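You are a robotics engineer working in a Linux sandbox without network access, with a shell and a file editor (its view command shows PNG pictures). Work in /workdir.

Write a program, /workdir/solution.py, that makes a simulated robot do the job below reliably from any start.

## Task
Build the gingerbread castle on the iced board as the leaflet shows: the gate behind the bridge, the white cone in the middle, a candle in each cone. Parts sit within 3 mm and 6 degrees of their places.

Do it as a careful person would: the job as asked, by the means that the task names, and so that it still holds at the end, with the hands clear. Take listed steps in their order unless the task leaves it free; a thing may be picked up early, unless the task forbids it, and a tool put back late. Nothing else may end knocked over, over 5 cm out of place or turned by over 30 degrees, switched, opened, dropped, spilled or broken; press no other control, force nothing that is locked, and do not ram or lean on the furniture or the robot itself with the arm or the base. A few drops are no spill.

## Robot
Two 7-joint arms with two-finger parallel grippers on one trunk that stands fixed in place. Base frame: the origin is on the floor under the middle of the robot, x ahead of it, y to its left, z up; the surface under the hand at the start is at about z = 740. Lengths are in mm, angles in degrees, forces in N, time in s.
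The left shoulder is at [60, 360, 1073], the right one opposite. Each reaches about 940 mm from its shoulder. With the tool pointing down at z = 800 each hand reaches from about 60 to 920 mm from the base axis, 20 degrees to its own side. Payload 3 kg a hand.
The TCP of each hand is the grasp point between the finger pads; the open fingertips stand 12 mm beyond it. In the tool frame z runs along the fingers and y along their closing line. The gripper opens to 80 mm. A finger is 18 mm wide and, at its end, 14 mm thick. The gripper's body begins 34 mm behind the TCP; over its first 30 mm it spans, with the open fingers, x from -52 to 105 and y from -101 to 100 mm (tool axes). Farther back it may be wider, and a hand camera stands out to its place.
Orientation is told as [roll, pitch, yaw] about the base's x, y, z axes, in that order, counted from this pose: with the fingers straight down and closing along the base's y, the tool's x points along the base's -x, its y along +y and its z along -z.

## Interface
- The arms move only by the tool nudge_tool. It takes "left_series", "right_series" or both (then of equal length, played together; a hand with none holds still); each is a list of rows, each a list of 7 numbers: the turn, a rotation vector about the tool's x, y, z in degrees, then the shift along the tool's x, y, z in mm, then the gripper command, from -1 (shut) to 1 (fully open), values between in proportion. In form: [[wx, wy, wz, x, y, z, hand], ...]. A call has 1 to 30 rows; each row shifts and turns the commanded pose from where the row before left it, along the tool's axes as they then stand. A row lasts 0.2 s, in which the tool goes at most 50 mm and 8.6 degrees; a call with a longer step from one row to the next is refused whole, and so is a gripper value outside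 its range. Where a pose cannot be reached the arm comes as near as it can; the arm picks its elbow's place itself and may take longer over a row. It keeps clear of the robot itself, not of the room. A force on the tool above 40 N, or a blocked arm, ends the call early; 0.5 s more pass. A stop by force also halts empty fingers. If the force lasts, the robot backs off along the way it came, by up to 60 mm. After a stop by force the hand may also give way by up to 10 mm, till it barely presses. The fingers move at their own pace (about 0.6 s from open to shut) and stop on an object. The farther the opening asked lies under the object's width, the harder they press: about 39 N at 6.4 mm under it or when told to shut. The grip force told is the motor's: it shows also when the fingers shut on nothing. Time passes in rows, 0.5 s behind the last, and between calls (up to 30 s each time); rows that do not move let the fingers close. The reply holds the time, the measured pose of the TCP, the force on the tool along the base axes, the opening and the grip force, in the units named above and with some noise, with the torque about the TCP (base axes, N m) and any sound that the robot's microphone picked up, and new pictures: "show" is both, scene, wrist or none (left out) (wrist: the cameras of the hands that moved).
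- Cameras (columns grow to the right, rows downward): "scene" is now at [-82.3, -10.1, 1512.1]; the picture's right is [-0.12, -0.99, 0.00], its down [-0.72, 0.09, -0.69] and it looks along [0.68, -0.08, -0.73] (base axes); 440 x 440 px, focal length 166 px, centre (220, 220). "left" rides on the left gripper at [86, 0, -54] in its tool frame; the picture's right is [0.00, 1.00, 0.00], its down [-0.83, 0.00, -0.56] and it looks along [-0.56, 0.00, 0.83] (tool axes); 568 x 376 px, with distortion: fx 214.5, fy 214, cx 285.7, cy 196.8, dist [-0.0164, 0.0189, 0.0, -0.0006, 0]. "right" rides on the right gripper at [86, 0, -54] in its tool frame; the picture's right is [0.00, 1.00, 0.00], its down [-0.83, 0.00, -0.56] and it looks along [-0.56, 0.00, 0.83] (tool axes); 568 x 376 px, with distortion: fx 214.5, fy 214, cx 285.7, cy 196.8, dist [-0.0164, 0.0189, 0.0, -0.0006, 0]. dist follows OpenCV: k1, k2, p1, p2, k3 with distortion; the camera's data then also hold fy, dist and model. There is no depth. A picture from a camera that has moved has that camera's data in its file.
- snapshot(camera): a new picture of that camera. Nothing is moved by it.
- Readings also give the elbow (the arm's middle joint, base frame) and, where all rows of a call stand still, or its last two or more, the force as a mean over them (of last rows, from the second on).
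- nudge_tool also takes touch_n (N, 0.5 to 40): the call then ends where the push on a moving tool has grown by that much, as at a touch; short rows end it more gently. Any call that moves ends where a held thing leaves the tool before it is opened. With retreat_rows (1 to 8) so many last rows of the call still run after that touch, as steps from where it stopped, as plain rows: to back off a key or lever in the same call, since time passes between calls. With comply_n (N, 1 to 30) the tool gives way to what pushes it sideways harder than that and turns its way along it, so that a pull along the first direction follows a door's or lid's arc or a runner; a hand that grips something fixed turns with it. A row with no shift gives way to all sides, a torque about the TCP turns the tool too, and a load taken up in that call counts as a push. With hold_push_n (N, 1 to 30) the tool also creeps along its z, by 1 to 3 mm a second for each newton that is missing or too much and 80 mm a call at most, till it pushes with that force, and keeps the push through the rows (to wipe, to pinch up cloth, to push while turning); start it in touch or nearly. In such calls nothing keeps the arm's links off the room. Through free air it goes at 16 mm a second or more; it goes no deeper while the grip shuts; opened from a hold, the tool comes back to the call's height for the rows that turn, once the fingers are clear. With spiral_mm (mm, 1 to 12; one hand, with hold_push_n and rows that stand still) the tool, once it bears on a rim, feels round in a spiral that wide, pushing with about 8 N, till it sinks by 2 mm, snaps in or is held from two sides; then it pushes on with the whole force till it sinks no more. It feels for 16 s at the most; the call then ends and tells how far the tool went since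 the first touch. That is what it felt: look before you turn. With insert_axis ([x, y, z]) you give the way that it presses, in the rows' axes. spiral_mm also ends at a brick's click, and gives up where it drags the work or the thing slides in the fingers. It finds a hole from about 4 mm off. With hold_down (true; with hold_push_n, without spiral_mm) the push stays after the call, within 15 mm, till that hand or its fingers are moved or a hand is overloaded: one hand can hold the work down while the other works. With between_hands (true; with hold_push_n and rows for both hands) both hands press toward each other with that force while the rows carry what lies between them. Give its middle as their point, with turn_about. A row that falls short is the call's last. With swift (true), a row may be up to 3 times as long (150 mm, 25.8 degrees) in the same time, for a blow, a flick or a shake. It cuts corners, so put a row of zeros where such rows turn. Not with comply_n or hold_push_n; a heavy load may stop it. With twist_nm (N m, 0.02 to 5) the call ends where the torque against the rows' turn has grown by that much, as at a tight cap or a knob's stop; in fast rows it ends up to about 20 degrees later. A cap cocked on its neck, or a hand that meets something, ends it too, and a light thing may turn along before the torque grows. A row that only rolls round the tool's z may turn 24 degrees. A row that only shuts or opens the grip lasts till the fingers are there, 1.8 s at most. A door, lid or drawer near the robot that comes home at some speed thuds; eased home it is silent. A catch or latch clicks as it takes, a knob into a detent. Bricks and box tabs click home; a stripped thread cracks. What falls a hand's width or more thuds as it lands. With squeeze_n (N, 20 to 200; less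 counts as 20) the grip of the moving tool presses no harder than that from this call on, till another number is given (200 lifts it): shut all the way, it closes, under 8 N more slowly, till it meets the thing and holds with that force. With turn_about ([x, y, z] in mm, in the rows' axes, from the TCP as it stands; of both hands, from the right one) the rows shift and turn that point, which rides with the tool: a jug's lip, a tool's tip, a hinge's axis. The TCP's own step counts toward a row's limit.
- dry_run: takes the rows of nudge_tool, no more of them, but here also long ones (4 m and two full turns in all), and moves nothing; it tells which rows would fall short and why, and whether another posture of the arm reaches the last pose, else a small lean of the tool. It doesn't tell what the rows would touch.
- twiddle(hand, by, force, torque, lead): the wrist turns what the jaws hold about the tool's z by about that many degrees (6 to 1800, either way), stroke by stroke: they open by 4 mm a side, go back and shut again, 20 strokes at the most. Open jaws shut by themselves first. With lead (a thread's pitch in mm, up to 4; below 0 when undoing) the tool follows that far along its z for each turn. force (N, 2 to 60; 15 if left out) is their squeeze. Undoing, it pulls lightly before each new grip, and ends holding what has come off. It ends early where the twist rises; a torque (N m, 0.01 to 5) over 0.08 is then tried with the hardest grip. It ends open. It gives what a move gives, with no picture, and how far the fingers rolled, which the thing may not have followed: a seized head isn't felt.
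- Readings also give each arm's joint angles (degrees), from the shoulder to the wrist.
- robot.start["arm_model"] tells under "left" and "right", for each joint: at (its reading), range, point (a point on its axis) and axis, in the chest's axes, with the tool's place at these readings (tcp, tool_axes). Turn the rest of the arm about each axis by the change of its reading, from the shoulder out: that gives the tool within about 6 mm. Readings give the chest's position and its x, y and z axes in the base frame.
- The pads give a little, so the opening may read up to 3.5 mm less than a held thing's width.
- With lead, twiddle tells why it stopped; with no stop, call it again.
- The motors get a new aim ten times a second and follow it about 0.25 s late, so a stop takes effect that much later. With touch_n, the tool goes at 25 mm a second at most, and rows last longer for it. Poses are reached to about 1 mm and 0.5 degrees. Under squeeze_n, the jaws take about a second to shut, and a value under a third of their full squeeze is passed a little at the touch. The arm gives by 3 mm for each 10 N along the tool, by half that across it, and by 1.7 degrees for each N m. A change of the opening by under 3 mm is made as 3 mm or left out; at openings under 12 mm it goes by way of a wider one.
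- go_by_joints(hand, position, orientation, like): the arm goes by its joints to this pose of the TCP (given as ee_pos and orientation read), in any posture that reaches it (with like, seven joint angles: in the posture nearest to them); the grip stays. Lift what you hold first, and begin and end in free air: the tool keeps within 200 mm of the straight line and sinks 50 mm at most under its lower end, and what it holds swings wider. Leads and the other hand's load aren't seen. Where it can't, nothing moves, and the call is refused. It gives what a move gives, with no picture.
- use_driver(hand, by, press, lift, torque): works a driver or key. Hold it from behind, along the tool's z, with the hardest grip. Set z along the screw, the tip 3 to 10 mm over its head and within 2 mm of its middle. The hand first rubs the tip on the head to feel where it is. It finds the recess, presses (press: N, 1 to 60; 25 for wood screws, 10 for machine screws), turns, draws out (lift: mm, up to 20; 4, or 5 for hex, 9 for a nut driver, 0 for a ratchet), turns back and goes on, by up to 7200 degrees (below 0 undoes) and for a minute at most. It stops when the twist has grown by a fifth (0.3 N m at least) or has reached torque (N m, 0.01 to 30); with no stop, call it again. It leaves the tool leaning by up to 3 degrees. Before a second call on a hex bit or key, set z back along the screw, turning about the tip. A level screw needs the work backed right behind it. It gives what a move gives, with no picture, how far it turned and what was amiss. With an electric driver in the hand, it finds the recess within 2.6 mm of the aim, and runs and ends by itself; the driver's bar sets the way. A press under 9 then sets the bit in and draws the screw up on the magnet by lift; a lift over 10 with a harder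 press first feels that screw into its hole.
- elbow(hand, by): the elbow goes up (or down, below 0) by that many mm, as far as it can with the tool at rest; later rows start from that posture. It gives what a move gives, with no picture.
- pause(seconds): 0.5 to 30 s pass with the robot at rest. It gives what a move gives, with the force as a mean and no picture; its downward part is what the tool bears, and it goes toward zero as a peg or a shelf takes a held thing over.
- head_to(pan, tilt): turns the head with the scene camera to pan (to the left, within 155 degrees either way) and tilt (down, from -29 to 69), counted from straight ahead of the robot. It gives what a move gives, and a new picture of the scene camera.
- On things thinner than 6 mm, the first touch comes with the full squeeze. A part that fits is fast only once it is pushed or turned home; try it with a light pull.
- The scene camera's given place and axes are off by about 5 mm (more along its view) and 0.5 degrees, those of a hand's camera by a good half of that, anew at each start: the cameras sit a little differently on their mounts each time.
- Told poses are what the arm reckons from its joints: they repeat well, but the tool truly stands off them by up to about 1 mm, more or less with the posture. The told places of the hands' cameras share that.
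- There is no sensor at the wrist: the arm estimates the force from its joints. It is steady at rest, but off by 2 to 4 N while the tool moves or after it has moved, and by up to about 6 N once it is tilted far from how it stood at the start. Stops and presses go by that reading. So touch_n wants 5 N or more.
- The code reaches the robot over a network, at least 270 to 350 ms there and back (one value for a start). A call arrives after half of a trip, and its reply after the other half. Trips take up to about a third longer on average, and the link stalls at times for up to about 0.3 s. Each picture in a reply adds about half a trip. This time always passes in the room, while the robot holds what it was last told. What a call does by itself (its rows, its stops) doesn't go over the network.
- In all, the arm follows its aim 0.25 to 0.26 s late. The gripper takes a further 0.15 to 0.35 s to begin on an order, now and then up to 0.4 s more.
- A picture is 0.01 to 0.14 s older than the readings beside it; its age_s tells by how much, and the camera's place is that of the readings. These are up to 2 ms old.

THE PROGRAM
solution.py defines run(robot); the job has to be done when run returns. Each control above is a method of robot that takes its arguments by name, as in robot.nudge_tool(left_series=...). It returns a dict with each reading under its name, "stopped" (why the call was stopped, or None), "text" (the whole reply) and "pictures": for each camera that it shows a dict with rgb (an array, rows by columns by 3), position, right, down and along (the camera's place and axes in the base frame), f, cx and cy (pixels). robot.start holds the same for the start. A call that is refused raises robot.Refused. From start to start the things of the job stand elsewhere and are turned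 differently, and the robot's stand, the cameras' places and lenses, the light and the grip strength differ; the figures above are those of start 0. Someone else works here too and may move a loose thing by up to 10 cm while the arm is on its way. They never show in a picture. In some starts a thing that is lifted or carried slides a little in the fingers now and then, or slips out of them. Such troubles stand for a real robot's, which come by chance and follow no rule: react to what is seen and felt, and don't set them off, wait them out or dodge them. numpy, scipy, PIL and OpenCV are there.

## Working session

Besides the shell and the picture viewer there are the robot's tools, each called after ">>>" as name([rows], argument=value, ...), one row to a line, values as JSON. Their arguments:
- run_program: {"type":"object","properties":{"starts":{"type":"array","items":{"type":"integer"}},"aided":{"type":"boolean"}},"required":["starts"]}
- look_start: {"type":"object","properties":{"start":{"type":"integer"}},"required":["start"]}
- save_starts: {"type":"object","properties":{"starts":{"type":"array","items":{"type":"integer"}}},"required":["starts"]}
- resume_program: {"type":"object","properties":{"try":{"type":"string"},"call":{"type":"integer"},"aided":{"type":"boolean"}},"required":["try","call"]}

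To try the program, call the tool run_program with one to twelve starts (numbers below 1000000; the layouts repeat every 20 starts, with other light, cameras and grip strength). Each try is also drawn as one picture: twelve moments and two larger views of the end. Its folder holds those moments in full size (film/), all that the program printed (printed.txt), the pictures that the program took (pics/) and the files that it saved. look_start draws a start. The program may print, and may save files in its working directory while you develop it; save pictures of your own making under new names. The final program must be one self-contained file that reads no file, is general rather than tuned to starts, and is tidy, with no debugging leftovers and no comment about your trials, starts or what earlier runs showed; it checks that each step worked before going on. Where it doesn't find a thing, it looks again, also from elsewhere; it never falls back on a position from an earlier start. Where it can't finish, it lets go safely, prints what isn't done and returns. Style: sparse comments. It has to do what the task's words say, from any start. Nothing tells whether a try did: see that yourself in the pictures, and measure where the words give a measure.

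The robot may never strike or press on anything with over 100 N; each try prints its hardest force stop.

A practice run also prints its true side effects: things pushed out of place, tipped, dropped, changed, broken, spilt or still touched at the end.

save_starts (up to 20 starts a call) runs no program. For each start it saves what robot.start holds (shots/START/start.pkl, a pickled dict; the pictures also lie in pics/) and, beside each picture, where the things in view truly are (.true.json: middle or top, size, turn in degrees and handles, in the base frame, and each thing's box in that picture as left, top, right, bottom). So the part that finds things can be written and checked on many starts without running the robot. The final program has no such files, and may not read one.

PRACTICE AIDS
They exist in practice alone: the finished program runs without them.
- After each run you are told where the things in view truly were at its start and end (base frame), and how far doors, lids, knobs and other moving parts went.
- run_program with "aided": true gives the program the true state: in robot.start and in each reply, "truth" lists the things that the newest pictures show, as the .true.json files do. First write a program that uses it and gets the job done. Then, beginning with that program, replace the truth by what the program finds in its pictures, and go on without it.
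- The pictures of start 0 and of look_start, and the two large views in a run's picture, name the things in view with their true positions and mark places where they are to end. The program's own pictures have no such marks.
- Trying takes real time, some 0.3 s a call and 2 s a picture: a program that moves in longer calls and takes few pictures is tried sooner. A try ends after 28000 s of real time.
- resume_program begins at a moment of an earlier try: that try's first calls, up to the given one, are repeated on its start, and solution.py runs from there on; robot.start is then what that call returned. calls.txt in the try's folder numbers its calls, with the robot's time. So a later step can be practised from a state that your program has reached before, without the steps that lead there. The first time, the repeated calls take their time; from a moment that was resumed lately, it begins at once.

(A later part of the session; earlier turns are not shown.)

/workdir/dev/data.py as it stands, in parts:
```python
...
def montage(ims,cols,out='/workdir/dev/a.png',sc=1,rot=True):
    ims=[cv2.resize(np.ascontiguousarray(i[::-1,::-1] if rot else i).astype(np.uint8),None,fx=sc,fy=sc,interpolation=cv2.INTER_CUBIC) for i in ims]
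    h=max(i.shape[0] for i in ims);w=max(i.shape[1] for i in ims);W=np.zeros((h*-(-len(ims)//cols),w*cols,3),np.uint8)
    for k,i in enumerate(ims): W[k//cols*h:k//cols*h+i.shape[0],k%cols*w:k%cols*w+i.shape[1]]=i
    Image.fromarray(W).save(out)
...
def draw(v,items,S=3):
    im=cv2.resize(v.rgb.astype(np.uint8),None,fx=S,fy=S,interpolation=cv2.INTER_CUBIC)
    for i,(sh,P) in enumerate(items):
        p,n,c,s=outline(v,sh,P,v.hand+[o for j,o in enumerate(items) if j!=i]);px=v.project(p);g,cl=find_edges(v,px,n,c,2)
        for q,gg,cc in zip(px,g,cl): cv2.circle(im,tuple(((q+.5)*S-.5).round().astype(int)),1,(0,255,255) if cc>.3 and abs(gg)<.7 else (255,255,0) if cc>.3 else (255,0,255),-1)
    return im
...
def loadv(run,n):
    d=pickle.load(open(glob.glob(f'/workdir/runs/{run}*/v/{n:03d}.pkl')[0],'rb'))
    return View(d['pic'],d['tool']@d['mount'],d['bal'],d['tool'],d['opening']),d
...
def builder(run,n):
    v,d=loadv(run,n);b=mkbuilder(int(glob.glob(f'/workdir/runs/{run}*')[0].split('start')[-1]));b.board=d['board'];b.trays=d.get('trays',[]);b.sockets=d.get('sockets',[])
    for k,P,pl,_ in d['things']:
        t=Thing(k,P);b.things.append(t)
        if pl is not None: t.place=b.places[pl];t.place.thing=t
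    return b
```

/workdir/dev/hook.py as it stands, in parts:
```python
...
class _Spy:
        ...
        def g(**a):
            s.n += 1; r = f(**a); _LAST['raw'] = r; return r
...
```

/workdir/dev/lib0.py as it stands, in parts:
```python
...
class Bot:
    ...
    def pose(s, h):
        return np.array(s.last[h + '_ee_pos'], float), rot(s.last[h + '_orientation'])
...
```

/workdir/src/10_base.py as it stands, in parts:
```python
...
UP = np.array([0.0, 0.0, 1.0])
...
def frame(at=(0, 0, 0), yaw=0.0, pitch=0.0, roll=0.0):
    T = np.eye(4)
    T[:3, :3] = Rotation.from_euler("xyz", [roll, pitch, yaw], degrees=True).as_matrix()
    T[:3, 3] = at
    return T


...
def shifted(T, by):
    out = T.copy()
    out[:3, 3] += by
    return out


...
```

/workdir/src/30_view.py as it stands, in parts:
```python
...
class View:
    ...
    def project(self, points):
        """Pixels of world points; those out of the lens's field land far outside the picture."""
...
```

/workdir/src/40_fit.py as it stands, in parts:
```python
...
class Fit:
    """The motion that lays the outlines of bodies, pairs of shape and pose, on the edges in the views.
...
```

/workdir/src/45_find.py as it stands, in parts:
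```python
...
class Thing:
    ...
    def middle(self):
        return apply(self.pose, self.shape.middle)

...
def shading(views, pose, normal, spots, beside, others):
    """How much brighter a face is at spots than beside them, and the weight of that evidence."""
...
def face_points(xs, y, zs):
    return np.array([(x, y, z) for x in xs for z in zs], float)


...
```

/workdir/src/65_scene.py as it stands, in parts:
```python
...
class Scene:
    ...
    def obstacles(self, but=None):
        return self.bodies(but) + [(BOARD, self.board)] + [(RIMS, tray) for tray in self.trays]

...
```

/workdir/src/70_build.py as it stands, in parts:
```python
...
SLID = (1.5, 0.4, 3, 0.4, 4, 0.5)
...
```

>>> run_program(starts=[100,101,102,104,105,106,107,108,113,114,117,119], aided=true)

```text
start 100: the program ran to its end; ended at 1109 s after 512 calls; force stops 0; side effects: none; picture: runs/016_start100/film.png
truly, at the start (base frame, mm): iced cake board middle [608.0, -86.0, 749.0], turned -85.0 degrees; big gingerbread tower middle [736.0, 219.0, 800.0], turned -93.0 degrees; grooved gingerbread tower middle [740.0, 309.0, 790.0], turned -93.0 degrees; grooved gingerbread tower middle [732.0, 129.0, 790.0], turned -93.0 degrees; grooved gingerbread tower middle [660.0, 312.0, 790.0], turned -3.0 degrees; grooved gingerbread tower middle [652.0, 133.0, 790.0], turned 87.0 degrees; gingerbread gate panel middle [685.0, -400.0, 777.0], turned -95.0 degrees; gingerbread window panel middle [743.0, -406.0, 777.0], turned -95.0 degrees; gingerbread window panel middle [628.0, -395.0, 777.0], turned -95.0 degrees; gingerbread window panel middle [570.0, -390.0, 777.0], turned -95.0 degrees; pink wafer cone middle [583.0, 316.0, 769.0], turned -93.0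 degrees; birthday candle middle [512.0, -304.0, 772.0], turned -95.0 degrees; pink wafer cone middle [575.0, 136.0, 769.0], turned -93.0 degrees; birthday candle middle [508.0, -344.0, 772.0], turned -95.0 degrees; pink wafer cone middle [510.0, 319.0, 769.0], turned -93.0 degrees; birthday candle middle [504.0, -384.0, 772.0], turned -95.0 degrees
truly, at the end (base frame, mm): iced cake board middle [608.0, -86.0, 749.0], turned -85.0 degrees; big gingerbread tower middle [630.0, -84.0, 808.0], turned -86.0 degrees; grooved gingerbread tower middle [686.0, -16.0, 798.0], turned -175.0 degrees; grooved gingerbread tower middle [563.0, -27.0, 798.0], turned -85.0 degrees; grooved gingerbread tower middle [573.0, -150.0, 798.0], turned 4.0 degrees; grooved gingerbread tower middle [697.0, -141.0, 798.0], turned 94.0 degrees; gingerbread gate panel middle [569.0, -88.0, 791.0], turned -86.0 degrees; gingerbread window panel middle [636.0, -145.0, 791.0], turned -176.0 degrees; gingerbread window panel middle [626.0, -22.0, 791.0], turned -174.0 degrees; gingerbread window panel middle [691.0, -78.0, 791.0], turned -85.0 degrees; pink wafer cone middle [573.0, -150.0, 862.0], turned -125.0 degrees; pink wafer cone middle [697.0, -140.0, 862.0], turned -118.0 degrees; birthday candle middle [697.0, -140.0, 901.0], turned -78.0 degrees; pink wafer cone middle [563.0, -28.0, 862.0], turned 152.0 degrees; birthday candle middle [686.0, -16.0, 901.0], turned -67.0 degrees; pink wafer cone middle [686.0, -16.0, 862.0], turned -43.0 degrees
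Setback: the wall is not where it was.
The castle is built.
calls [466, 135] clock 1108.7 cpu 100 MB 199

start 101: the program ran to its end; ended at 1072 s after 505 calls; force stops 0; side effects: none; picture: runs/016_start101/film.png
truly, at the start (base frame, mm): iced cake board middle [601.0, -133.0, 749.0], turned -100.0 degrees; big gingerbread tower middle [674.0, 157.0, 800.0], turned -97.0 degrees; grooved gingerbread tower middle [686.0, 246.0, 790.0], turned -97.0 degrees; grooved gingerbread tower middle [663.0, 67.0, 790.0], turned -97.0 degrees; grooved gingerbread tower middle [606.0, 256.0, 790.0], turned -7.0 degrees; grooved gingerbread tower middle [583.0, 78.0, 790.0], turned 83.0 degrees; gingerbread gate panel middle [625.0, -442.0, 777.0], turned -91.0 degrees; gingerbread window panel middle [683.0, -443.0, 777.0], turned -91.0 degrees; gingerbread window panel middle [567.0, -441.0, 777.0], turned -91.0 degrees; gingerbread window panel middle [509.0, -439.0, 777.0], turned -91.0 degrees; pink wafer cone middle [530.0, 266.0, 769.0], turned -97.0 degrees; birthday candle middle [444.0, -358.0, 772.0], turned -91.0 degrees; pink wafer cone middle [507.0, 87.0, 769.0], turned -97.0 degrees; birthday candle middle [444.0, -398.0, 772.0], turned -91.0 degrees; pink wafer cone middle [457.0, 275.0, 769.0], turned -97.0 degrees; birthday candle middle [443.0, -438.0, 772.0], turned -91.0 degrees
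truly, at the end (base frame, mm): iced cake board middle [601.0, -133.0, 749.0], turned -100.0 degrees; big gingerbread tower middle [623.0, -137.0, 808.0], turned -100.0 degrees; grooved gingerbread tower middle [551.0, -187.0, 798.0], turned -10.0 degrees; grooved gingerbread tower middle [673.0, -208.0, 798.0], turned 80.0 degrees; grooved gingerbread tower middle [573.0, -66.0, 798.0], turned -100.0 degrees; grooved gingerbread tower middle [695.0, -87.0, 798.0], turned 170.0 degrees; gingerbread gate panel middle [562.0, -126.0, 791.0], turned -100.0 degrees; gingerbread window panel middle [684.0, -148.0, 791.0], turned -100.0 degrees; gingerbread window panel middle [634.0, -76.0, 791.0], turned 170.0 degrees; gingerbread window panel middle [613.0, -198.0, 791.0], turned 170.0 degrees; pink wafer cone middle [573.0, -65.0, 862.0], turned -47.0 degrees; birthday candle middle [695.0, -87.0, 901.0], turned -72.0 degrees; pink wafer cone middle [695.0, -86.0, 862.0], turned -122.0 degrees; birthday candle middle [573.0, -64.0, 901.0], turned -57.0 degrees; pink wafer cone middle [551.0, -187.0, 862.0], turned -152.0 degrees; birthday candle middle [550.0, -187.0, 901.0], turned -59.0 degrees
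The castle is built.
calls [456, 130] clock 1071.9 cpu 85 MB 185

start 102: the program ran to its end; ended at 1085 s after 515 calls; force stops 0; side effects: none; picture: runs/016_start102/film.png
truly, at the start (base frame, mm): iced cake board middle [648.0, -26.0, 749.0], turned -94.0 degrees; big gingerbread tower middle [725.0, 267.0, 800.0], turned -93.0 degrees; grooved gingerbread tower middle [729.0, 357.0, 790.0], turned -93.0 degrees; grooved gingerbread tower middle [720.0, 177.0, 790.0], turned -93.0 degrees; grooved gingerbread tower middle [649.0, 360.0, 790.0], turned -3.0 degrees; grooved gingerbread tower middle [641.0, 180.0, 790.0], turned 87.0 degrees; gingerbread gate panel middle [663.0, -311.0, 777.0], turned -90.0 degrees; gingerbread window panel middle [721.0, -310.0, 777.0], turned -90.0 degrees; gingerbread window panel middle [605.0, -311.0, 777.0], turned -90.0 degrees; gingerbread window panel middle [547.0, -312.0, 777.0], turned -90.0 degrees; pink wafer cone middle [572.0, 364.0, 769.0], turned -93.0 degrees; pink wafer cone middle [564.0, 184.0, 769.0], turned -93.0 degrees; pink wafer cone middle [499.0, 367.0, 769.0], turned -93.0 degrees; pink wafer cone middle [495.0, 277.0, 769.0], turned -93.0 degrees; white wafer cone middle [568.0, 274.0, 769.0], turned -93.0 degrees; chocolate bridge middle [645.0, 270.0, 752.0], turned -93.0 degrees
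truly, at the end (base frame, mm): iced cake board middle [649.0, -26.0, 749.0], turned -94.0 degrees; big gingerbread tower middle [670.0, -29.0, 808.0], turned -94.0 degrees; grooved gingerbread tower middle [737.0, 30.0, 798.0], turned 176.0 degrees; grooved gingerbread tower middle [613.0, 39.0, 798.0], turned -94.0 degrees; grooved gingerbread tower middle [604.0, -86.0, 798.0], turned -4.0 degrees; grooved gingerbread tower middle [728.0, -94.0, 798.0], turned 86.0 degrees; gingerbread gate panel middle [609.0, -25.0, 791.0], turned -94.0 degrees; gingerbread window panel middle [667.0, -90.0, 791.0], turned 176.0 degrees; gingerbread window panel middle [675.0, 35.0, 791.0], turned 176.0 degrees; gingerbread window panel middle [732.0, -33.0, 791.0], turned -94.0 degrees; pink wafer cone middle [613.0, 39.0, 862.0], turned -112.0 degrees; birthday candle middle [737.0, 31.0, 901.0], turned -50.0 degrees; pink wafer cone middle [737.0, 31.0, 862.0], turned -97.0 degrees; birthday candle middle [605.0, -86.0, 901.0], turned -76.0 degrees; pink wafer cone middle [605.0, -86.0, 862.0], turned -126.0 degrees; birthday candle middle [670.0, -28.0, 921.0], turned -64.0 degrees
Setback: the bridge is not where it was.
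The castle is built.
calls [465, 134] clock 1084.9 cpu 91 MB 185

start 104: the program ran to its end; ended at 1041 s after 509 calls; force stops 0; side effects: none; picture: runs/016_start104/film.png
truly, at the start (base frame, mm): iced cake board middle [627.0, -92.0, 749.0], turned -83.0 degrees; big gingerbread tower middle [732.0, 243.0, 800.0], turned -93.0 degrees; grooved gingerbread tower middle [737.0, 333.0, 790.0], turned -93.0 degrees; grooved gingerbread tower middle [727.0, 153.0, 790.0], turned -93.0 degrees; grooved gingerbread tower middle [657.0, 338.0, 790.0], turned -3.0 degrees; grooved gingerbread tower middle [647.0, 158.0, 790.0], turned 87.0 degrees; gingerbread gate panel middle [671.0, -378.0, 777.0], turned -89.0 degrees; gingerbread window panel middle [729.0, -377.0, 777.0], turned -89.0 degrees; gingerbread window panel middle [613.0, -379.0, 777.0], turned -89.0 degrees; gingerbread window panel middle [555.0, -380.0, 777.0], turned -89.0 degrees; pink wafer cone middle [580.0, 342.0, 769.0], turned -93.0 degrees; birthday candle middle [487.0, -301.0, 772.0], turned -89.0 degrees; pink wafer cone middle [570.0, 162.0, 769.0], turned -93.0 degrees; birthday candle middle [488.0, -341.0, 772.0], turned -89.0 degrees; pink wafer cone middle [507.0, 346.0, 769.0], turned -93.0 degrees; birthday candle middle [489.0, -381.0, 772.0], turned -89.0 degrees
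truly, at the end (base frame, mm): iced cake board middle [627.0, -92.0, 749.0], turned -83.0 degrees; big gingerbread tower middle [648.0, -90.0, 808.0], turned -83.0 degrees; grooved gingerbread tower middle [702.0, -21.0, 798.0], turned -173.0 degrees; grooved gingerbread tower middle [579.0, -37.0, 798.0], turned -83.0 degrees; grooved gingerbread tower middle [594.0, -159.0, 798.0], turned 7.0 degrees; grooved gingerbread tower middle [718.0, -143.0, 798.0], turned 97.0 degrees; gingerbread gate panel middle [587.0, -98.0, 791.0], turned -83.0 degrees; gingerbread window panel middle [710.0, -82.0, 791.0], turned -83.0 degrees; gingerbread window panel middle [656.0, -152.0, 791.0], turned -173.0 degrees; gingerbread window panel middle [640.0, -28.0, 791.0], turned -173.0 degrees; pink wafer cone middle [595.0, -159.0, 862.0], turned -41.0 degrees; birthday candle middle [595.0, -159.0, 901.0], turned -80.0 degrees; pink wafer cone middle [717.0, -144.0, 862.0], turned -116.0 degrees; birthday candle middle [717.0, -144.0, 901.0], turned -67.0 degrees; pink wafer cone middle [579.0, -36.0, 862.0], turned -131.0 degrees; birthday candle middle [701.0, -20.0, 901.0], turned -66.0 degrees
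The castle is built.
calls [456, 130] clock 1040.9 cpu 83 MB 185

start 105: the program ran to its end; ended at 1022 s after 499 calls; force stops 0; side effects: none; picture: runs/016_start105/film.png
truly, at the start (base frame, mm): iced cake board middle [616.0, -130.0, 749.0], turned -84.0 degrees; big gingerbread tower middle [725.0, 188.0, 800.0], turned -83.0 degrees; grooved gingerbread tower middle [714.0, 278.0, 790.0], turned -83.0 degrees; grooved gingerbread tower middle [735.0, 99.0, 790.0], turned -83.0 degrees; grooved gingerbread tower middle [635.0, 268.0, 790.0], turned 7.0 degrees; grooved gingerbread tower middle [656.0, 90.0, 790.0], turned 97.0 degrees; gingerbread gate panel middle [691.0, -430.0, 777.0], turned -88.0 degrees; gingerbread window panel middle [749.0, -429.0, 777.0], turned -88.0 degrees; gingerbread window panel middle [633.0, -432.0, 777.0], turned -88.0 degrees; gingerbread window panel middle [575.0, -434.0, 777.0], turned -88.0 degrees; pink wafer cone middle [558.0, 259.0, 769.0], turned -83.0 degrees; birthday candle middle [506.0, -356.0, 772.0], turned -88.0 degrees; pink wafer cone middle [579.0, 81.0, 769.0], turned -83.0 degrees; birthday candle middle [508.0, -396.0, 772.0], turned -88.0 degrees; pink wafer cone middle [486.0, 251.0, 769.0], turned -83.0 degrees; birthday candle middle [509.0, -436.0, 772.0], turned -88.0 degrees
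truly, at the end (base frame, mm): iced cake board middle [616.0, -130.0, 749.0], turned -84.0 degrees; big gingerbread tower middle [638.0, -127.0, 808.0], turned -84.0 degrees; grooved gingerbread tower middle [693.0, -59.0, 798.0], turned -174.0 degrees; grooved gingerbread tower middle [570.0, -73.0, 798.0], turned -83.0 degrees; grooved gingerbread tower middle [583.0, -196.0, 798.0], turned 6.0 degrees; grooved gingerbread tower middle [707.0, -182.0, 798.0], turned 97.0 degrees; gingerbread gate panel middle [577.0, -133.0, 791.0], turned -84.0 degrees; gingerbread window panel middle [699.0, -122.0, 791.0], turned -84.0 degrees; gingerbread window panel middle [644.0, -189.0, 791.0], turned -174.0 degrees; gingerbread window panel middle [631.0, -65.0, 791.0], turned -174.0 degrees; pink wafer cone middle [584.0, -195.0, 862.0], turned -61.0 degrees; birthday candle middle [706.0, -183.0, 901.0], turned -67.0 degrees; pink wafer cone middle [706.0, -183.0, 862.0], turned -107.0 degrees; birthday candle middle [584.0, -196.0, 901.0], turned -67.0 degrees; pink wafer cone middle [569.0, -72.0, 862.0], turned -122.0 degrees; pink wafer cone middle [693.0, -59.0, 862.0], turned -62.0 degrees
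The castle is built.
calls [456, 130] clock 1021.4 cpu 87 MB 185

start 106: the program ran to its end; ended at 1017 s after 507 calls; force stops 0; side effects: none; picture: runs/016_start106/film.png
truly, at the start (base frame, mm): iced cake board middle [548.0, -28.0, 749.0], turned -105.0 degrees; big gingerbread tower middle [637.0, 297.0, 800.0], turned -87.0 degrees; grooved gingerbread tower middle [631.0, 387.0, 790.0], turned -87.0 degrees; grooved gingerbread tower middle [642.0, 207.0, 790.0], turned -87.0 degrees; grooved gingerbread tower middle [552.0, 382.0, 790.0], turned 3.0 degrees; grooved gingerbread tower middle [562.0, 202.0, 790.0], turned 93.0 degrees; gingerbread gate panel middle [594.0, -412.0, 777.0], turned -93.0 degrees; gingerbread window panel middle [651.0, -415.0, 777.0], turned -93.0 degrees; gingerbread window panel middle [536.0, -409.0, 777.0], turned -93.0 degrees; gingerbread window panel middle [478.0, -407.0, 777.0], turned -93.0 degrees; pink wafer cone middle [475.0, 378.0, 769.0], turned -87.0 degrees; birthday candle middle [416.0, -323.0, 772.0], turned -93.0 degrees; pink wafer cone middle [486.0, 198.0, 769.0], turned -87.0 degrees; birthday candle middle [414.0, -363.0, 772.0], turned -93.0 degrees; pink wafer cone middle [402.0, 373.0, 769.0], turned -87.0 degrees; birthday candle middle [412.0, -403.0, 772.0], turned -93.0 degrees
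truly, at the end (base frame, mm): iced cake board middle [548.0, -28.0, 749.0], turned -105.0 degrees; big gingerbread tower middle [569.0, -32.0, 808.0], turned -104.0 degrees; grooved gingerbread tower middle [644.0, 12.0, 798.0], turned 165.0 degrees; grooved gingerbread tower middle [525.0, 43.0, 798.0], turned -104.0 degrees; grooved gingerbread tower middle [494.0, -78.0, 798.0], turned -14.0 degrees; grooved gingerbread tower middle [614.0, -109.0, 798.0], turned 75.0 degrees; gingerbread gate panel middle [509.0, -18.0, 791.0], turned -105.0 degrees; gingerbread window panel middle [629.0, -49.0, 791.0], turned -104.0 degrees; gingerbread window panel middle [585.0, 28.0, 791.0], turned -14.0 degrees; gingerbread window panel middle [553.0, -93.0, 791.0], turned 165.0 degrees; pink wafer cone middle [524.0, 43.0, 862.0], turned -41.0 degrees; pink wafer cone middle [644.0, 12.0, 862.0], turned -117.0 degrees; birthday candle middle [644.0, 12.0, 901.0], turned -63.0 degrees; pink wafer cone middle [494.0, -77.0, 862.0], turned 138.0 degrees; birthday candle middle [569.0, -32.0, 921.0], turned -57.0 degrees; pink wafer cone middle [614.0, -108.0, 862.0], turned -146.0 degrees
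The castle is built.
calls [455, 130] clock 1017.0 cpu 85 MB 186

start 107: the program ran to its end; ended at 1023 s after 501 calls; force stops 0; side effects: none; picture: runs/016_start107/film.png
truly, at the start (base frame, mm): iced cake board middle [595.0, -95.0, 749.0], turned -92.0 degrees; big gingerbread tower middle [664.0, 235.0, 800.0], turned -90.0 degrees; grooved gingerbread tower middle [664.0, 325.0, 790.0], turned -90.0 degrees; grooved gingerbread tower middle [663.0, 145.0, 790.0], turned -90.0 degrees; grooved gingerbread tower middle [584.0, 326.0, 790.0], turned 0.0 degrees; grooved gingerbread tower middle [583.0, 146.0, 790.0], turned 90.0 degrees; gingerbread gate panel middle [648.0, -419.0, 777.0], turned -91.0 degrees; gingerbread window panel middle [706.0, -420.0, 777.0], turned -91.0 degrees; gingerbread window panel middle [590.0, -418.0, 777.0], turned -91.0 degrees; gingerbread window panel middle [532.0, -417.0, 777.0], turned -91.0 degrees; pink wafer cone middle [507.0, 327.0, 769.0], turned -90.0 degrees; pink wafer cone middle [506.0, 147.0, 769.0], turned -90.0 degrees; pink wafer cone middle [434.0, 327.0, 769.0], turned -90.0 degrees; pink wafer cone middle [434.0, 237.0, 769.0], turned -90.0 degrees; white wafer cone middle [507.0, 237.0, 769.0], turned -90.0 degrees; chocolate bridge middle [584.0, 236.0, 752.0], turned -90.0 degrees
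truly, at the end (base frame, mm): iced cake board middle [595.0, -95.0, 749.0], turned -92.0 degrees; big gingerbread tower middle [617.0, -96.0, 808.0], turned -92.0 degrees; grooved gingerbread tower middle [682.0, -36.0, 798.0], turned 178.0 degrees; grooved gingerbread tower middle [558.0, -32.0, 798.0], turned -92.0 degrees; grooved gingerbread tower middle [553.0, -155.0, 798.0], turned -2.0 degrees; grooved gingerbread tower middle [676.0, -160.0, 798.0], turned 88.0 degrees; gingerbread gate panel middle [555.0, -94.0, 791.0], turned -93.0 degrees; gingerbread window panel middle [679.0, -99.0, 791.0], turned -93.0 degrees; gingerbread window panel middle [619.0, -33.0, 791.0], turned 178.0 degrees; gingerbread window panel middle [614.0, -157.0, 791.0], turned 178.0 degrees; pink wafer cone middle [558.0, -31.0, 862.0], turned -108.0 degrees; birthday candle middle [558.0, -31.0, 901.0], turned -64.0 degrees; pink wafer cone middle [681.0, -36.0, 862.0], turned -108.0 degrees; birthday candle middle [681.0, -37.0, 901.0], turned -64.0 degrees; pink wafer cone middle [553.0, -155.0, 862.0], turned -138.0 degrees; birthday candle middle [676.0, -159.0, 901.0], turned -80.0 degrees
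The castle is built.
calls [456, 131] clock 1022.5 cpu 94 MB 199

start 108: the program ran to its end; ended at 586 s after 258 calls; force stops 0; side effects: none; picture: runs/016_start108/film.png
truly, at the start (base frame, mm): iced cake board middle [595.0, -15.0, 749.0], turned -96.0 degrees; big gingerbread tower middle [668.0, 282.0, 800.0], turned -90.0 degrees; grooved gingerbread tower middle [668.0, 372.0, 790.0], turned -90.0 degrees; grooved gingerbread tower middle [668.0, 192.0, 790.0], turned -90.0 degrees; grooved gingerbread tower middle [588.0, 372.0, 790.0], turned 0.0 degrees; grooved gingerbread tower middle [588.0, 192.0, 790.0], turned 90.0 degrees; gingerbread gate panel middle [613.0, -296.0, 777.0], turned -92.0 degrees; gingerbread window panel middle [671.0, -299.0, 777.0], turned -92.0 degrees; gingerbread window panel middle [555.0, -294.0, 777.0], turned -92.0 degrees; gingerbread window panel middle [497.0, -292.0, 777.0], turned -92.0 degrees; pink wafer cone middle [511.0, 373.0, 769.0], turned -90.0 degrees; birthday candle middle [434.0, -210.0, 772.0], turned -92.0 degrees; pink wafer cone middle [511.0, 193.0, 769.0], turned -90.0 degrees; birthday candle middle [432.0, -249.0, 772.0], turned -92.0 degrees; pink wafer cone middle [438.0, 373.0, 769.0], turned -90.0 degrees; birthday candle middle [431.0, -289.0, 772.0], turned -92.0 degrees
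truly, at the end (base frame, mm): iced cake board middle [595.0, -15.0, 749.0], turned -96.0 degrees; big gingerbread tower middle [616.0, -18.0, 808.0], turned -96.0 degrees; grooved gingerbread tower middle [685.0, 38.0, 798.0], turned 174.0 degrees; grooved gingerbread tower middle [562.0, 50.0, 798.0], turned -96.0 degrees; grooved gingerbread tower middle [672.0, -85.0, 798.0], turned 84.0 degrees; grooved gingerbread tower middle [549.0, -73.0, 798.0], turned -6.0 degrees; gingerbread gate panel middle [555.0, -12.0, 791.0], turned -96.0 degrees; gingerbread window panel middle [610.0, -78.0, 791.0], turned 174.0 degrees; gingerbread window panel middle [623.0, 43.0, 791.0], turned 174.0 degrees; gingerbread window panel middle [678.0, -25.0, 791.0], turned -96.0 degrees; pink wafer cone middle [511.0, 373.0, 769.0], turned -90.0 degrees; birthday candle middle [434.0, -210.0, 772.0], turned -92.0 degrees; pink wafer cone middle [511.0, 193.0, 769.0], turned -90.0 degrees; birthday candle middle [432.0, -249.0, 772.0], turned -92.0 degrees; pink wafer cone middle [438.0, 373.0, 769.0], turned -90.0 degrees; birthday candle middle [431.0, -289.0, 772.0], turned -92.0 degrees
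Setback: not sitting right: gate.
Setback: there is no way to bring a bridge to its place.
Setback: there is no way to bring a bridge to its place.
Setback: there is no way to bring a bridge to its place.
Setback: there is no way to bring a bridge to its place.
Setback: there is no way to bring a bridge to its place.
Not done, not in place: 1 x bridge, 4 x pink cone, 1 x white cone, 5 x candle
calls [238, 73] clock 585.8 cpu 61 MB 199

start 113: the program ran to its end; ended at 594 s after 275 calls; force stops 0; side effects: none; picture: runs/016_start113/film.png
truly, at the start (base frame, mm): iced cake board middle [624.0, -33.0, 749.0], turned -96.0 degrees; big gingerbread tower middle [735.0, 248.0, 800.0], turned -92.0 degrees; grooved gingerbread tower middle [738.0, 338.0, 790.0], turned -92.0 degrees; grooved gingerbread tower middle [732.0, 158.0, 790.0], turned -92.0 degrees; grooved gingerbread tower middle [659.0, 341.0, 790.0], turned -2.0 degrees; grooved gingerbread tower middle [652.0, 161.0, 790.0], turned 88.0 degrees; gingerbread gate panel middle [677.0, -361.0, 777.0], turned -91.0 degrees; gingerbread window panel middle [735.0, -361.0, 777.0], turned -91.0 degrees; gingerbread window panel middle [619.0, -360.0, 777.0], turned -91.0 degrees; gingerbread window panel middle [561.0, -360.0, 777.0], turned -91.0 degrees; pink wafer cone middle [582.0, 343.0, 769.0], turned -92.0 degrees; birthday candle middle [496.0, -279.0, 772.0], turned -91.0 degrees; pink wafer cone middle [575.0, 164.0, 769.0], turned -92.0 degrees; birthday candle middle [496.0, -319.0, 772.0], turned -91.0 degrees; pink wafer cone middle [509.0, 346.0, 769.0], turned -92.0 degrees; birthday candle middle [495.0, -359.0, 772.0], turned -91.0 degrees
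truly, at the end (base frame, mm): iced cake board middle [624.0, -33.0, 749.0], turned -96.0 degrees; big gingerbread tower middle [645.0, -35.0, 808.0], turned -96.0 degrees; grooved gingerbread tower middle [713.0, 20.0, 798.0], turned 174.0 degrees; grooved gingerbread tower middle [590.0, 33.0, 798.0], turned -96.0 degrees; grooved gingerbread tower middle [701.0, -103.0, 798.0], turned 85.0 degrees; grooved gingerbread tower middle [578.0, -91.0, 798.0], turned -5.0 degrees; gingerbread gate panel middle [584.0, -29.0, 791.0], turned -96.0 degrees; gingerbread window panel middle [639.0, -97.0, 791.0], turned 175.0 degrees; gingerbread window panel middle [652.0, 27.0, 791.0], turned 174.0 degrees; gingerbread window panel middle [707.0, -42.0, 791.0], turned -96.0 degrees; pink wafer cone middle [582.0, 343.0, 769.0], turned -92.0 degrees; birthday candle middle [496.0, -279.0, 772.0], turned -91.0 degrees; pink wafer cone middle [575.0, 164.0, 769.0], turned -92.0 degrees; birthday candle middle [496.0, -319.0, 772.0], turned -91.0 degrees; pink wafer cone middle [509.0, 346.0, 769.0], turned -92.0 degrees; birthday candle middle [495.0, -359.0, 772.0], turned -91.0 degrees
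Setback: the wall has slipped out of the hand.
Setback: not sitting right: gate.
Setback: there is no way to bring a bridge to its place.
Setback: there is no way to bring a bridge to its place.
Setback: there is no way to bring a bridge to its place.
Setback: there is no way to bring a bridge to its place.
Setback: there is no way to bring a bridge to its place.
Not done, not in place: 1 x bridge, 4 x pink cone, 1 x white cone, 5 x candle
calls [249, 77] clock 594.3 cpu 63 MB 181

start 114: the program ran to its end; ended at 780 s after 407 calls; force stops 0; side effects: none; picture: runs/016_start114/film.png
truly, at the start (base frame, mm): iced cake board middle [713.0, -188.0, 749.0], turned -83.0 degrees; big gingerbread tower middle [769.0, 117.0, 800.0], turned -92.0 degrees; grooved gingerbread tower middle [773.0, 207.0, 790.0], turned -92.0 degrees; grooved gingerbread tower middle [765.0, 27.0, 790.0], turned -92.0 degrees; grooved gingerbread tower middle [693.0, 210.0, 790.0], turned -2.0 degrees; grooved gingerbread tower middle [685.0, 31.0, 790.0], turned 88.0 degrees; gingerbread gate panel middle [720.0, -490.0, 777.0], turned -91.0 degrees; gingerbread window panel middle [778.0, -491.0, 777.0], turned -91.0 degrees; gingerbread window panel middle [662.0, -489.0, 777.0], turned -91.0 degrees; gingerbread window panel middle [604.0, -488.0, 777.0], turned -91.0 degrees; pink wafer cone middle [616.0, 214.0, 769.0], turned -92.0 degrees; birthday candle middle [539.0, -408.0, 772.0], turned -91.0 degrees; pink wafer cone middle [608.0, 34.0, 769.0], turned -92.0 degrees; birthday candle middle [539.0, -448.0, 772.0], turned -91.0 degrees; pink wafer cone middle [543.0, 217.0, 769.0], turned -92.0 degrees; birthday candle middle [538.0, -488.0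, 772.0], turned -91.0 degrees
truly, at the end (base frame, mm): iced cake board middle [707.0, -190.0, 749.0], turned -83.0 degrees; big gingerbread tower middle [729.0, -188.0, 808.0], turned -83.0 degrees; grooved gingerbread tower middle [660.0, -133.0, 798.0], turned -83.0 degrees; grooved gingerbread tower middle [783.0, -119.0, 798.0], turned -173.0 degrees; grooved gingerbread tower middle [675.0, -257.0, 798.0], turned 7.0 degrees; grooved gingerbread tower middle [798.0, -242.0, 798.0], turned 97.0 degrees; gingerbread gate panel middle [667.0, -195.0, 791.0], turned -84.0 degrees; gingerbread window panel middle [791.0, -180.0, 791.0], turned -83.0 degrees; gingerbread window panel middle [736.0, -249.0, 791.0], turned -173.0 degrees; gingerbread window panel middle [722.0, -126.0, 791.0], turned -174.0 degrees; pink wafer cone middle [616.0, 214.0, 769.0], turned -92.0 degrees; birthday candle middle [539.0, -408.0, 772.0], turned -91.0 degrees; pink wafer cone middle [608.0, 34.0, 769.0], turned -92.0 degrees; birthday candle middle [539.0, -448.0, 772.0], turned -91.0 degrees; pink wafer cone middle [543.0, 217.0, 769.0], turned -92.0 degrees; birthday candle middle [538.0, -488.0, 772.0], turned -91.0 degrees
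Setback: the bridge does not go in.
Setback: the bridge does not go in.
Setback: the bridge is not seen in the hand.
Setback: the bridge is not seen in the hand.
Setback: the bridge is not seen in the hand.
Setback: the bridge is not seen in the hand.
Setback: the bridge is not seen in the hand.
Not done, not in place: 1 x bridge, 4 x pink cone, 1 x white cone, 5 x candle
calls [378, 102] clock 779.7 cpu 62 MB 182

start 117: the program ran to its end; ended at 1023 s after 501 calls; force stops 0; side effects: none; picture: runs/016_start117/film.png
truly, at the start (base frame, mm): iced cake board middle [709.0, -93.0, 749.0], turned -83.0 degrees; big gingerbread tower middle [820.0, 212.0, 800.0], turned -88.0 degrees; grooved gingerbread tower middle [816.0, 302.0, 790.0], turned -88.0 degrees; grooved gingerbread tower middle [824.0, 122.0, 790.0], turned -88.0 degrees; grooved gingerbread tower middle [736.0, 298.0, 790.0], turned 2.0 degrees; grooved gingerbread tower middle [744.0, 118.0, 790.0], turned 92.0 degrees; gingerbread gate panel middle [768.0, -432.0, 777.0], turned -89.0 degrees; gingerbread window panel middle [826.0, -431.0, 777.0], turned -89.0 degrees; gingerbread window panel middle [710.0, -433.0, 777.0], turned -89.0 degrees; gingerbread window panel middle [652.0, -434.0, 777.0], turned -89.0 degrees; pink wafer cone middle [659.0, 295.0, 769.0], turned -88.0 degrees; birthday candle middle [585.0, -355.0, 772.0], turned -89.0 degrees; pink wafer cone middle [667.0, 115.0, 769.0], turned -88.0 degrees; birthday candle middle [586.0, -395.0, 772.0], turned -89.0 degrees; pink wafer cone middle [587.0, 292.0, 769.0], turned -88.0 degrees; birthday candle middle [586.0, -435.0, 772.0], turned -89.0 degrees
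truly, at the end (base frame, mm): iced cake board middle [709.0, -93.0, 749.0], turned -83.0 degrees; big gingerbread tower middle [731.0, -90.0, 808.0], turned -82.0 degrees; grooved gingerbread tower middle [661.0, -37.0, 798.0], turned -83.0 degrees; grooved gingerbread tower middle [784.0, -21.0, 798.0], turned -172.0 degrees; grooved gingerbread tower middle [677.0, -160.0, 798.0], turned 7.0 degrees; grooved gingerbread tower middle [801.0, -144.0, 798.0], turned 97.0 degrees; gingerbread gate panel middle [670.0, -98.0, 791.0], turned -83.0 degrees; gingerbread window panel middle [723.0, -29.0, 791.0], turned -173.0 degrees; gingerbread window panel middle [792.0, -84.0, 791.0], turned -82.0 degrees; gingerbread window panel middle [739.0, -152.0, 791.0], turned -173.0 degrees; pink wafer cone middle [677.0, -160.0, 862.0], turned -4.0 degrees; birthday candle middle [800.0, -145.0, 901.0], turned -67.0 degrees; pink wafer cone middle [800.0, -145.0, 862.0], turned -111.0 degrees; birthday candle middle [677.0, -160.0, 901.0], turned -67.0 degrees; pink wafer cone middle [661.0, -37.0, 862.0], turned -35.0 degrees; birthday candle middle [661.0, -36.0, 901.0], turned -67.0 degrees
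The castle is built.
calls [458, 130] clock 1023.1 cpu 87 MB 183

start 119: the program ran to its end; ended at 1038 s after 512 calls; force stops 0; side effects: none; picture: runs/016_start119/film.png
truly, at the start (base frame, mm): iced cake board middle [613.0, 76.0, 749.0], turned -103.0 degrees; big gingerbread tower middle [734.0, 398.0, 800.0], turned -88.0 degrees; grooved gingerbread tower middle [731.0, 488.0, 790.0], turned -88.0 degrees; grooved gingerbread tower middle [737.0, 308.0, 790.0], turned -88.0 degrees; grooved gingerbread tower middle [651.0, 485.0, 790.0], turned 2.0 degrees; grooved gingerbread tower middle [657.0, 305.0, 790.0], turned 92.0 degrees; gingerbread gate panel middle [689.0, -236.0, 777.0], turned -94.0 degrees; gingerbread window panel middle [747.0, -240.0, 777.0], turned -94.0 degrees; gingerbread window panel middle [632.0, -232.0, 777.0], turned -94.0 degrees; gingerbread window panel middle [574.0, -228.0, 777.0], turned -94.0 degrees; pink wafer cone middle [574.0, 483.0, 769.0], turned -88.0 degrees; birthday candle middle [514.0, -143.0, 772.0], turned -94.0 degrees; pink wafer cone middle [580.0, 303.0, 769.0], turned -88.0 degrees; birthday candle middle [511.0, -183.0, 772.0], turned -94.0 degrees; pink wafer cone middle [501.0, 480.0, 769.0], turned -88.0 degrees; birthday candle middle [508.0, -223.0, 772.0], turned -94.0 degrees
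truly, at the end (base frame, mm): iced cake board middle [613.0, 76.0, 749.0], turned -103.0 degrees; big gingerbread tower middle [635.0, 71.0, 808.0], turned 167.0 degrees; grooved gingerbread tower middle [561.0, 24.0, 798.0], turned -13.0 degrees; grooved gingerbread tower middle [709.0, 118.0, 798.0], turned 167.0 degrees; grooved gingerbread tower middle [588.0, 146.0, 798.0], turned -103.0 degrees; grooved gingerbread tower middle [681.0, -3.0, 798.0], turned 77.0 degrees; gingerbread gate panel middle [574.0, 85.0, 791.0], turned -103.0 degrees; gingerbread window panel middle [620.0, 12.0, 791.0], turned -13.0 degrees; gingerbread window panel middle [648.0, 132.0, 791.0], turned -13.0 degrees; gingerbread window panel middle [695.0, 57.0, 791.0], turned -103.0 degrees; pink wafer cone middle [588.0, 145.0, 862.0], turned -34.0 degrees; birthday candle middle [709.0, 118.0, 901.0], turned -78.0 degrees; pink wafer cone middle [709.0, 119.0, 862.0], turned -101.0 degrees; birthday candle middle [681.0, -2.0, 901.0], turned -77.0 degrees; pink wafer cone middle [561.0, 25.0, 862.0], turned 169.0 degrees; birthday candle middle [588.0, 146.0, 901.0], turned -63.0 degrees
Setback: the bridge is not where it was.
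The castle is built.
calls [464, 134] clock 1038.1 cpu 87 MB 184
```

```bash
cd /workdir
for s in 108 113; do grep -A3 "ASKEW" runs/016_start$s/log.txt | cut -c1-200; done; grep -B6 -A8 "TROUBLE the wall has" runs/016_start113/log.txt | cut -c1-190; echo;  sed -n '/PLAN 9/,/TROUBLE/p' runs/016_start114/log.txt | cut -c1-170 | head -50
```

```text
  ASKEW 5 wall [0. 0. 0. 0. 0. 0.] T(d[ 0.  -1.2  0.3] yaw-96 tilt0)
TROUBLE not sitting right: gate call 245
  look 68 right [506.4 -71.8 952.2] [ 0.1 -5.  32.6] open 79.9 t=546 elb [ 152. -305. 1381.]
  look 69 right [595.  -23.  960.1] [ 0.  19.6 92.6] open 79.9 t=551 elb [ 243. -241. 1316.]
  ASKEW 5 wall [0. 0. 0. 0. 0. 0.] T(d[ 0.3 -0.4 -0.3] yaw-96 tilt0)
TROUBLE not sitting right: gate call 262
  look 72 right [532.7 -84.8 953.4] [-0.2 -5.2 30. ] open 79.8 t=556 elb [ 166. -304. 1377.]
  look 73 right [623.4 -40.5 959.3] [ 0.4 19.8 90. ] open 79.8 t=561 elb [ 263. -248. 1303.]
      fit panel [ 0.1  0.3  0.  -0.   0.  -0.1] q0.78 n223 sd [0.5 0.1 0.5 0.  0.  0.1] T(d[-0.4 -0.4  0.1] yaw-91 tilt0)
      fit panel [ 0.6  0.3 -0.   0.  -0.  -0.1] q0.79 n224 sd [0.9 0.1 0.5 0.  0.  0.1] T(d[-0.4 -0.8  0.1] yaw-91 tilt0)
    feel False err [ 0.3 -0.7 -0.3] [ 0.  -0.3 -0.1] F [-1.0, -0.6, -1.2]
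  look 45 right [ 619.7 -360.3  789.9] [ 0.  -0.3 89.4] open 28.0 t=340 elb [ 289. -378. 1305.]
      fit panel [-0.  -0.1  0.1  0.  -0.  -0.2] q0.68 n164 sd [0.4 0.1 0.5 0.  0.  0.1] T(d[-0.5 -0.3 -0. ] yaw-91 tilt0)
      fit panel [-0.9 -0.1  0.2  0.   0.  -0.1] q0.68 n160 sd [1.  0.1 0.5 0.  0.  0.1] T(d[-0.5  0.6 -0.2] yaw-91 tilt0)
TROUBLE the wall has slipped out of the hand call 162
    SLIP call 162 [ 619.2 -359.2  881.3] [ 0.  -0.3 89.4] t=345 stopped in row 4 (right hand): the held thing left the tool; the commanded pose is now the measured one []
  look 46 right [ 514.1 -358.6  953. ] [ 0.1 -5.   0.3] open 79.8 t=351 elb [ 102. -356. 1397.]
  look 47 right [ 614.9 -365.7  959.4] [-0.1 19.9 59.9] open 79.8 t=355 elb [ 220. -356. 1357.]
  look 48 right [ 598.3 -321.1  955.2] [ -0.2  10.  -59.9] open 79.8 t=361 elb [ 194. -355. 1371.]
  search 1.5s [('wall', 620, -360, 744, 89, 0)] unsure []
PLAN 7 wall right direct cost 6.6 grasp 0 [-0.  89.7] [ 0.  84.3] short 27.6 0.3s
  look 49 right [ 561.1 -359.7  842.2] [-0.   0.1 89.8] open 28.0 t=374 elb [ 226. -380. 1354.]
      fit panel [-0.   0.4  0.  -0.  -0.  -0.4] q0.76 n204 sd [0.5 0.1 0.5 0.  0.  0.1] T(d[-0.4 -0.7  0.1] yaw-91 tilt0)

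PLAN 9 bridge right direct cost 16.7 grasp 20 [-20.   -2.2] [-20.    6.7] short 3.6 0.7s
  look 77 right [689.8 120.8 821.8] [ -0.1 -20.2  -2.6] open 47.1 t=597 elb [ 301. -168. 1181.]
      fit bridge [-0.3  0.1 -0.1  0.  -0.  -0.2] q0.72 n89 sd [0.2 0.4 0.3 0.  0.  0.5] T(d[-0.5 -0.1  0.1] yaw-92 tilt0)
      fit bridge [-0.4  0.5 -0.4  0.   0.  -0.2] q0.75 n89 sd [0.1 0.6 0.4 0.  0.  0.5] T(d[-0.9 -0.2  0.3] yaw-92 tilt0)
    feel False err [-0.5 -0.  -0.3] [ 0.  -0.2 -0.2] F [-0.5, 1.4, -0.2]
  look 78 right [689.1 121.1 761.9] [ -0.1 -20.2  -2.2] open 47.1 t=601 elb [ 309. -160. 1142.]
      fit bridge [0. 0. 0. 0. 0. 0.] q0.00 n0 sd [0.5 0.5 0.5 0.  0.  0.7] T(d[-0.5 -0.1  0.1] yaw-92 tilt0)
      fit bridge [0. 0. 0. 0. 0. 0.] q0.00 n0 sd [3.  3.  0.6 0.  0.  1.5] T(d[-0.5 -0.1  0.1] yaw-92 tilt0)
  look 79 right [ 643.7 -196.   919.8] [ -0.  -20.6   6.3] open 28.6 t=611 elb [ 224. -327. 1353.]
      fit bridge [-0.1 -0.  -0.   0.  -0.  -0. ] q0.04 n60 sd [0.3 0.4 0.4 0.4 0.6 0.5] T(d[-1.1 -0.1 -7.8] yaw-83 tilt1)
      fit board [ 0.2 -0.1  0.6  0.   0.  -0. ] q0.73 n672 sd [0.1 0.1 0.1 0.1 0.1 0.1] T(d[-0.1  0.5 -0.5] yaw-83 tilt0)
    feel False err [0.1 0.2 0.3] [-0.1  0.  -0. ] F [-1.6, 1.4, -0.9]
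  look 80 right [ 644.2 -196.6  788.9] [  0.1 -20.2   6.7] open 28.6 t=617 elb [ 298. -295. 1287.]
      fit bridge [-0.1 -0.  -0.   0.  -0.  -0. ] q0.05 n60 sd [0.4 0.4 0.4 0.4 0.6 0.5] T(d[-1.6 -0.5 -7.9] yaw-83 tilt1)
      fit board [ 0.1 -0.   0.3 -0.   0.  -0. ] q0.42 n276 sd [0.1 0.2 0.2 0.1 0.1 0.1] T(d[-0.1  0.6 -0.3] yaw-83 tilt0)
    feel False err [0.1 0.  1.4] [-0.1 -0.2 -0.1] F [3.1, 2.1, 0.5]
    near err [-0.   0.1 -0.6] [ 0.2  0.3 -0.1]
    stop right stopped in row 3 (right hand): touch [] [-0.6, -0.2, -0.1] t=621 [ 644.1 -196.9  778.2] open 28.6
    feel True err [-0.  -0.3  4.3] [-0.  -0.  -0.1] F [-0.6, -0.2, -0.1]
    stop right stopped in row 3 (right hand): touch [] [-0.8, -0.1, -0.1] t=623 [ 644.  -196.6  778.2] open 28.6
    feel True err [-0.1  0.   4.3] [-0.  -0.  -0.1] F [-0.8, -0.1, -0.1]
  look 81 right [ 643.8 -196.5  788.8] [  0.  -20.1   6.7] open 28.6 t=625 elb [ 298. -294. 1287.]
      fit bridge [-0.1 -0.  -0.   0.  -0.  -0. ] q0.05 n60 sd [0.4 0.4 0.4 0.4 0.6 0.5] T(d[-1.1 -0.6 -7.8] yaw-83 tilt0)
      fit board [ 0.1 -0.6  0.8 -0.   0.  -0.1] q0.48 n275 sd [0.1 0.1 0.2 0.1 0.1 0.1] T(d[ 0.5 -0.2 -0.8] yaw-83 tilt0)
    feel False err [0.3 0.2 1. ] [-0.  -0.  -0.1] F [0.0, 2.4, 1.2]
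    near err [ 0.2 -0.1 -1.2] [ 0.2 -0.1  0.3]
    stop right stopped in row 3 (right hand): touch [] [-0.7, 0.4, 1.0] t=630 [ 643.5 -196.7  778.1] open 28.6
    feel True err [-0.   0.   3.7] [-0.  -0.2 -0.1] F [-0.7, 0.4, 1.0]
    stop right stopped in row 3 (right hand): touch [] [-0.6, 0.5, 0.5] t=632 [ 643.6 -196.7  778.1] open 28.6
    feel True err [0.1 0.  3.7] [-0.1  0.1 -0.1] F [-0.6, 0.5, 0.5]
  look 82 right [ 642.4 -197.3  788.7] [  0.1 -20.1   6.7] open 28.6 t=634 elb [ 297. -295. 1288.]
      fit bridge [-0. -0. -0.  0. -0. -0.] q0.03 n60 sd [0.4 0.4 0.4 0.4 0.6 0.5] T(d[-0.8 -0.8 -7.7] yaw-83 tilt0)
      fit board [-0.1 -0.7  0.3 -0.   0.  -0. ] q0.42 n277 sd [0.1 0.1 0.2 0.1 0.1 0.1] T(d[ 0.1 -0.3 -0.3] yaw-83 tilt0)
    feel False err [0.5 0.  0.1] [-0.1  0.1 -0. ] F [1.0, 1.8, 1.4]
    near err [-0.5  0.1 -0.2] [0.1 0.1 0.4]
    stop right stopped in row 3 (right hand): touch [] [-0.7, 2.5, -1.4] t=638 [ 644.5 -196.6  778.1] open 28.6
    feel True err [ 0.5 -0.1  4.1] [-0.1  0.1 -0.1] F [-0.7, 2.5, -1.4]
    stop right stopped in row 3 (right hand): touch [] [-0.3, 1.4, -0.7] t=640 [ 644.2 -196.5  778.1] open 28.6
    feel True err [0.2 0.  4.1] [-0.1  0.1 -0.1] F [-0.3, 1.4, -0.7]
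  look 83 right [ 643.5 -196.2  788.2] [  0.1 -20.1   6.7] open 28.6 t=642 elb [ 298. -294. 1287.]
      fit bridge [-0. -0. -0.  0. -0. -0.] q0.05 n60 sd [0.4 0.4 0.4 0.4 0.6 0.5] T(d[-0.8 -0.9 -7.2] yaw-83 tilt0)
      fit board [-0.   0.1  0.4 -0.   0.  -0. ] q0.45 n273 sd [0.1 0.1 0.2 0.1 0.1 0.1] T(d[ 0.1 -0.3 -0.4] yaw-83 tilt0)
    feel False err [ 1.2 -0.1  1.6] [ 0.3 -0.3  0.2] F [1.7, -0.8, 0.6]
    near err [ 0.8  0.5 -0.7] [ 0.  -0.1 -0.1]
    stop right stopped in row 3 (right hand): touch [] [4.7, 3.1, -0.3] t=647 [ 642.  -196.9  778.2] open 28.6
    feel True err [ 0.3 -0.1  4.1] [-0.2 -0.3 -0.1] F [4.7, 3.1, -0.3]
    stop right stopped in row 3 (right hand): touch [] [4.2, 1.9, -1.6] t=648 [ 641.1 -197.2  778. ] open 28.6
    feel True err [-0.6 -0.4  3.9] [-0.   0.1  0.2] F [4.2, 1.9, -1.6]
  look 84 right [ 640.1 -197.3  788.3] [ -0.2 -19.5   6.4] open 28.6 t=650 elb [ 296. -293. 1289.]
      fit bridge [-0.  0.  0. -0. -0. -0.] q0.05 n61 sd [0.4 0.4 0.4 0.4 0.6 0.5] T(d[-1.4 -0.7 -7.3] yaw-83 tilt1)
```

```bash
cd /workdir && cat > dev/t.py <<'E'
exec(open('/workdir/dev/data.py').read())
ims=[]
for n in (65,66,67):
    v,d=loadv('016_start108',n);b=builder('016_start108',n);g=b.places[5].thing
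    im=draw(v,[g.body]+b.obstacles(g),3);c=(v.project(g.middle[None])[0]*3).astype(int)
    im=cv2.resize(v.rgb.astype(np.uint8),None,fx=3,fy=3,interpolation=cv2.INTER_CUBIC)
    ims.append(im[max(0,c[1]-200):c[1]+200,max(0,c[0]-250):c[0]+250])
    spots, beside = face_points((-4, 4), 3, range(20, 37, 2)), face_points((-21, 21), 3, range(24, 41, 2))
    for yaw in (0,180): print(n,yaw,np.array([shading([v],g.pose@frame(yaw=yaw),(0,1,0),s,beside*(1.65,1,1),b.obstacles(g)) for s in (beside,spots)]).ravel().round(3))
for n in (79,80):
    v,d=loadv('016_start114',n);b=builder('016_start114',n);t=[t for t in b.things if t.kind=='bridge'][0]
    about=frame(d['tool'][:3,3],6.5)
    print(n,[(drop,round(f.share,2),int(f.extent),round(f.shift[2],1)) for drop in range(0,16,3) for f in [Fit([v],[(t.shape,shifted(t.pose,-UP*drop))],SLID,b.obstacles(t),(6,3,2),about)]])
    ims.append(draw(v,[(t.shape,shifted(t.pose,-UP*7.8))],2)[230:630,320:820])
v,d=loadv('016_start102',75);ims.append(cv2.resize(v.rgb.astype(np.uint8),None,fx=2,fy=2)[230:630,320:820])
montage(ims,3)
E
python3 dev/t.py | sed 's/np.float64//g'
```

```text
65 0 [ 0.01  0.08 -0.    0.08]
65 180 [0. 0. 0. 0.]
66 0 [0. 0. 0. 0.]
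66 180 [ 0.01  0.1  -0.    0.1 ]
67 0 [0.01 0.11 0.01 0.1 ]
67 180 [0. 0. 0. 0.]
79 [(0, (0.04), 59, (-0.1)), (3, (0.34), 61, (-4.7)), (6, (0.57), 61, (-2.4)), (9, (0.59), 61, (0.5)), (12, (0.54), 63, (3.4)), (15, (0.2), 74, (2.4))]
80 [(0, (0.05), 60, (-0.3)), (3, (0.06), 61, (0.0)), (6, (0.17), 63, (-1.5)), (9, (0.19), 63, (0.5)), (12, (0.18), 58, (0.3)), (15, (0.15), 62, (1.3))]
```

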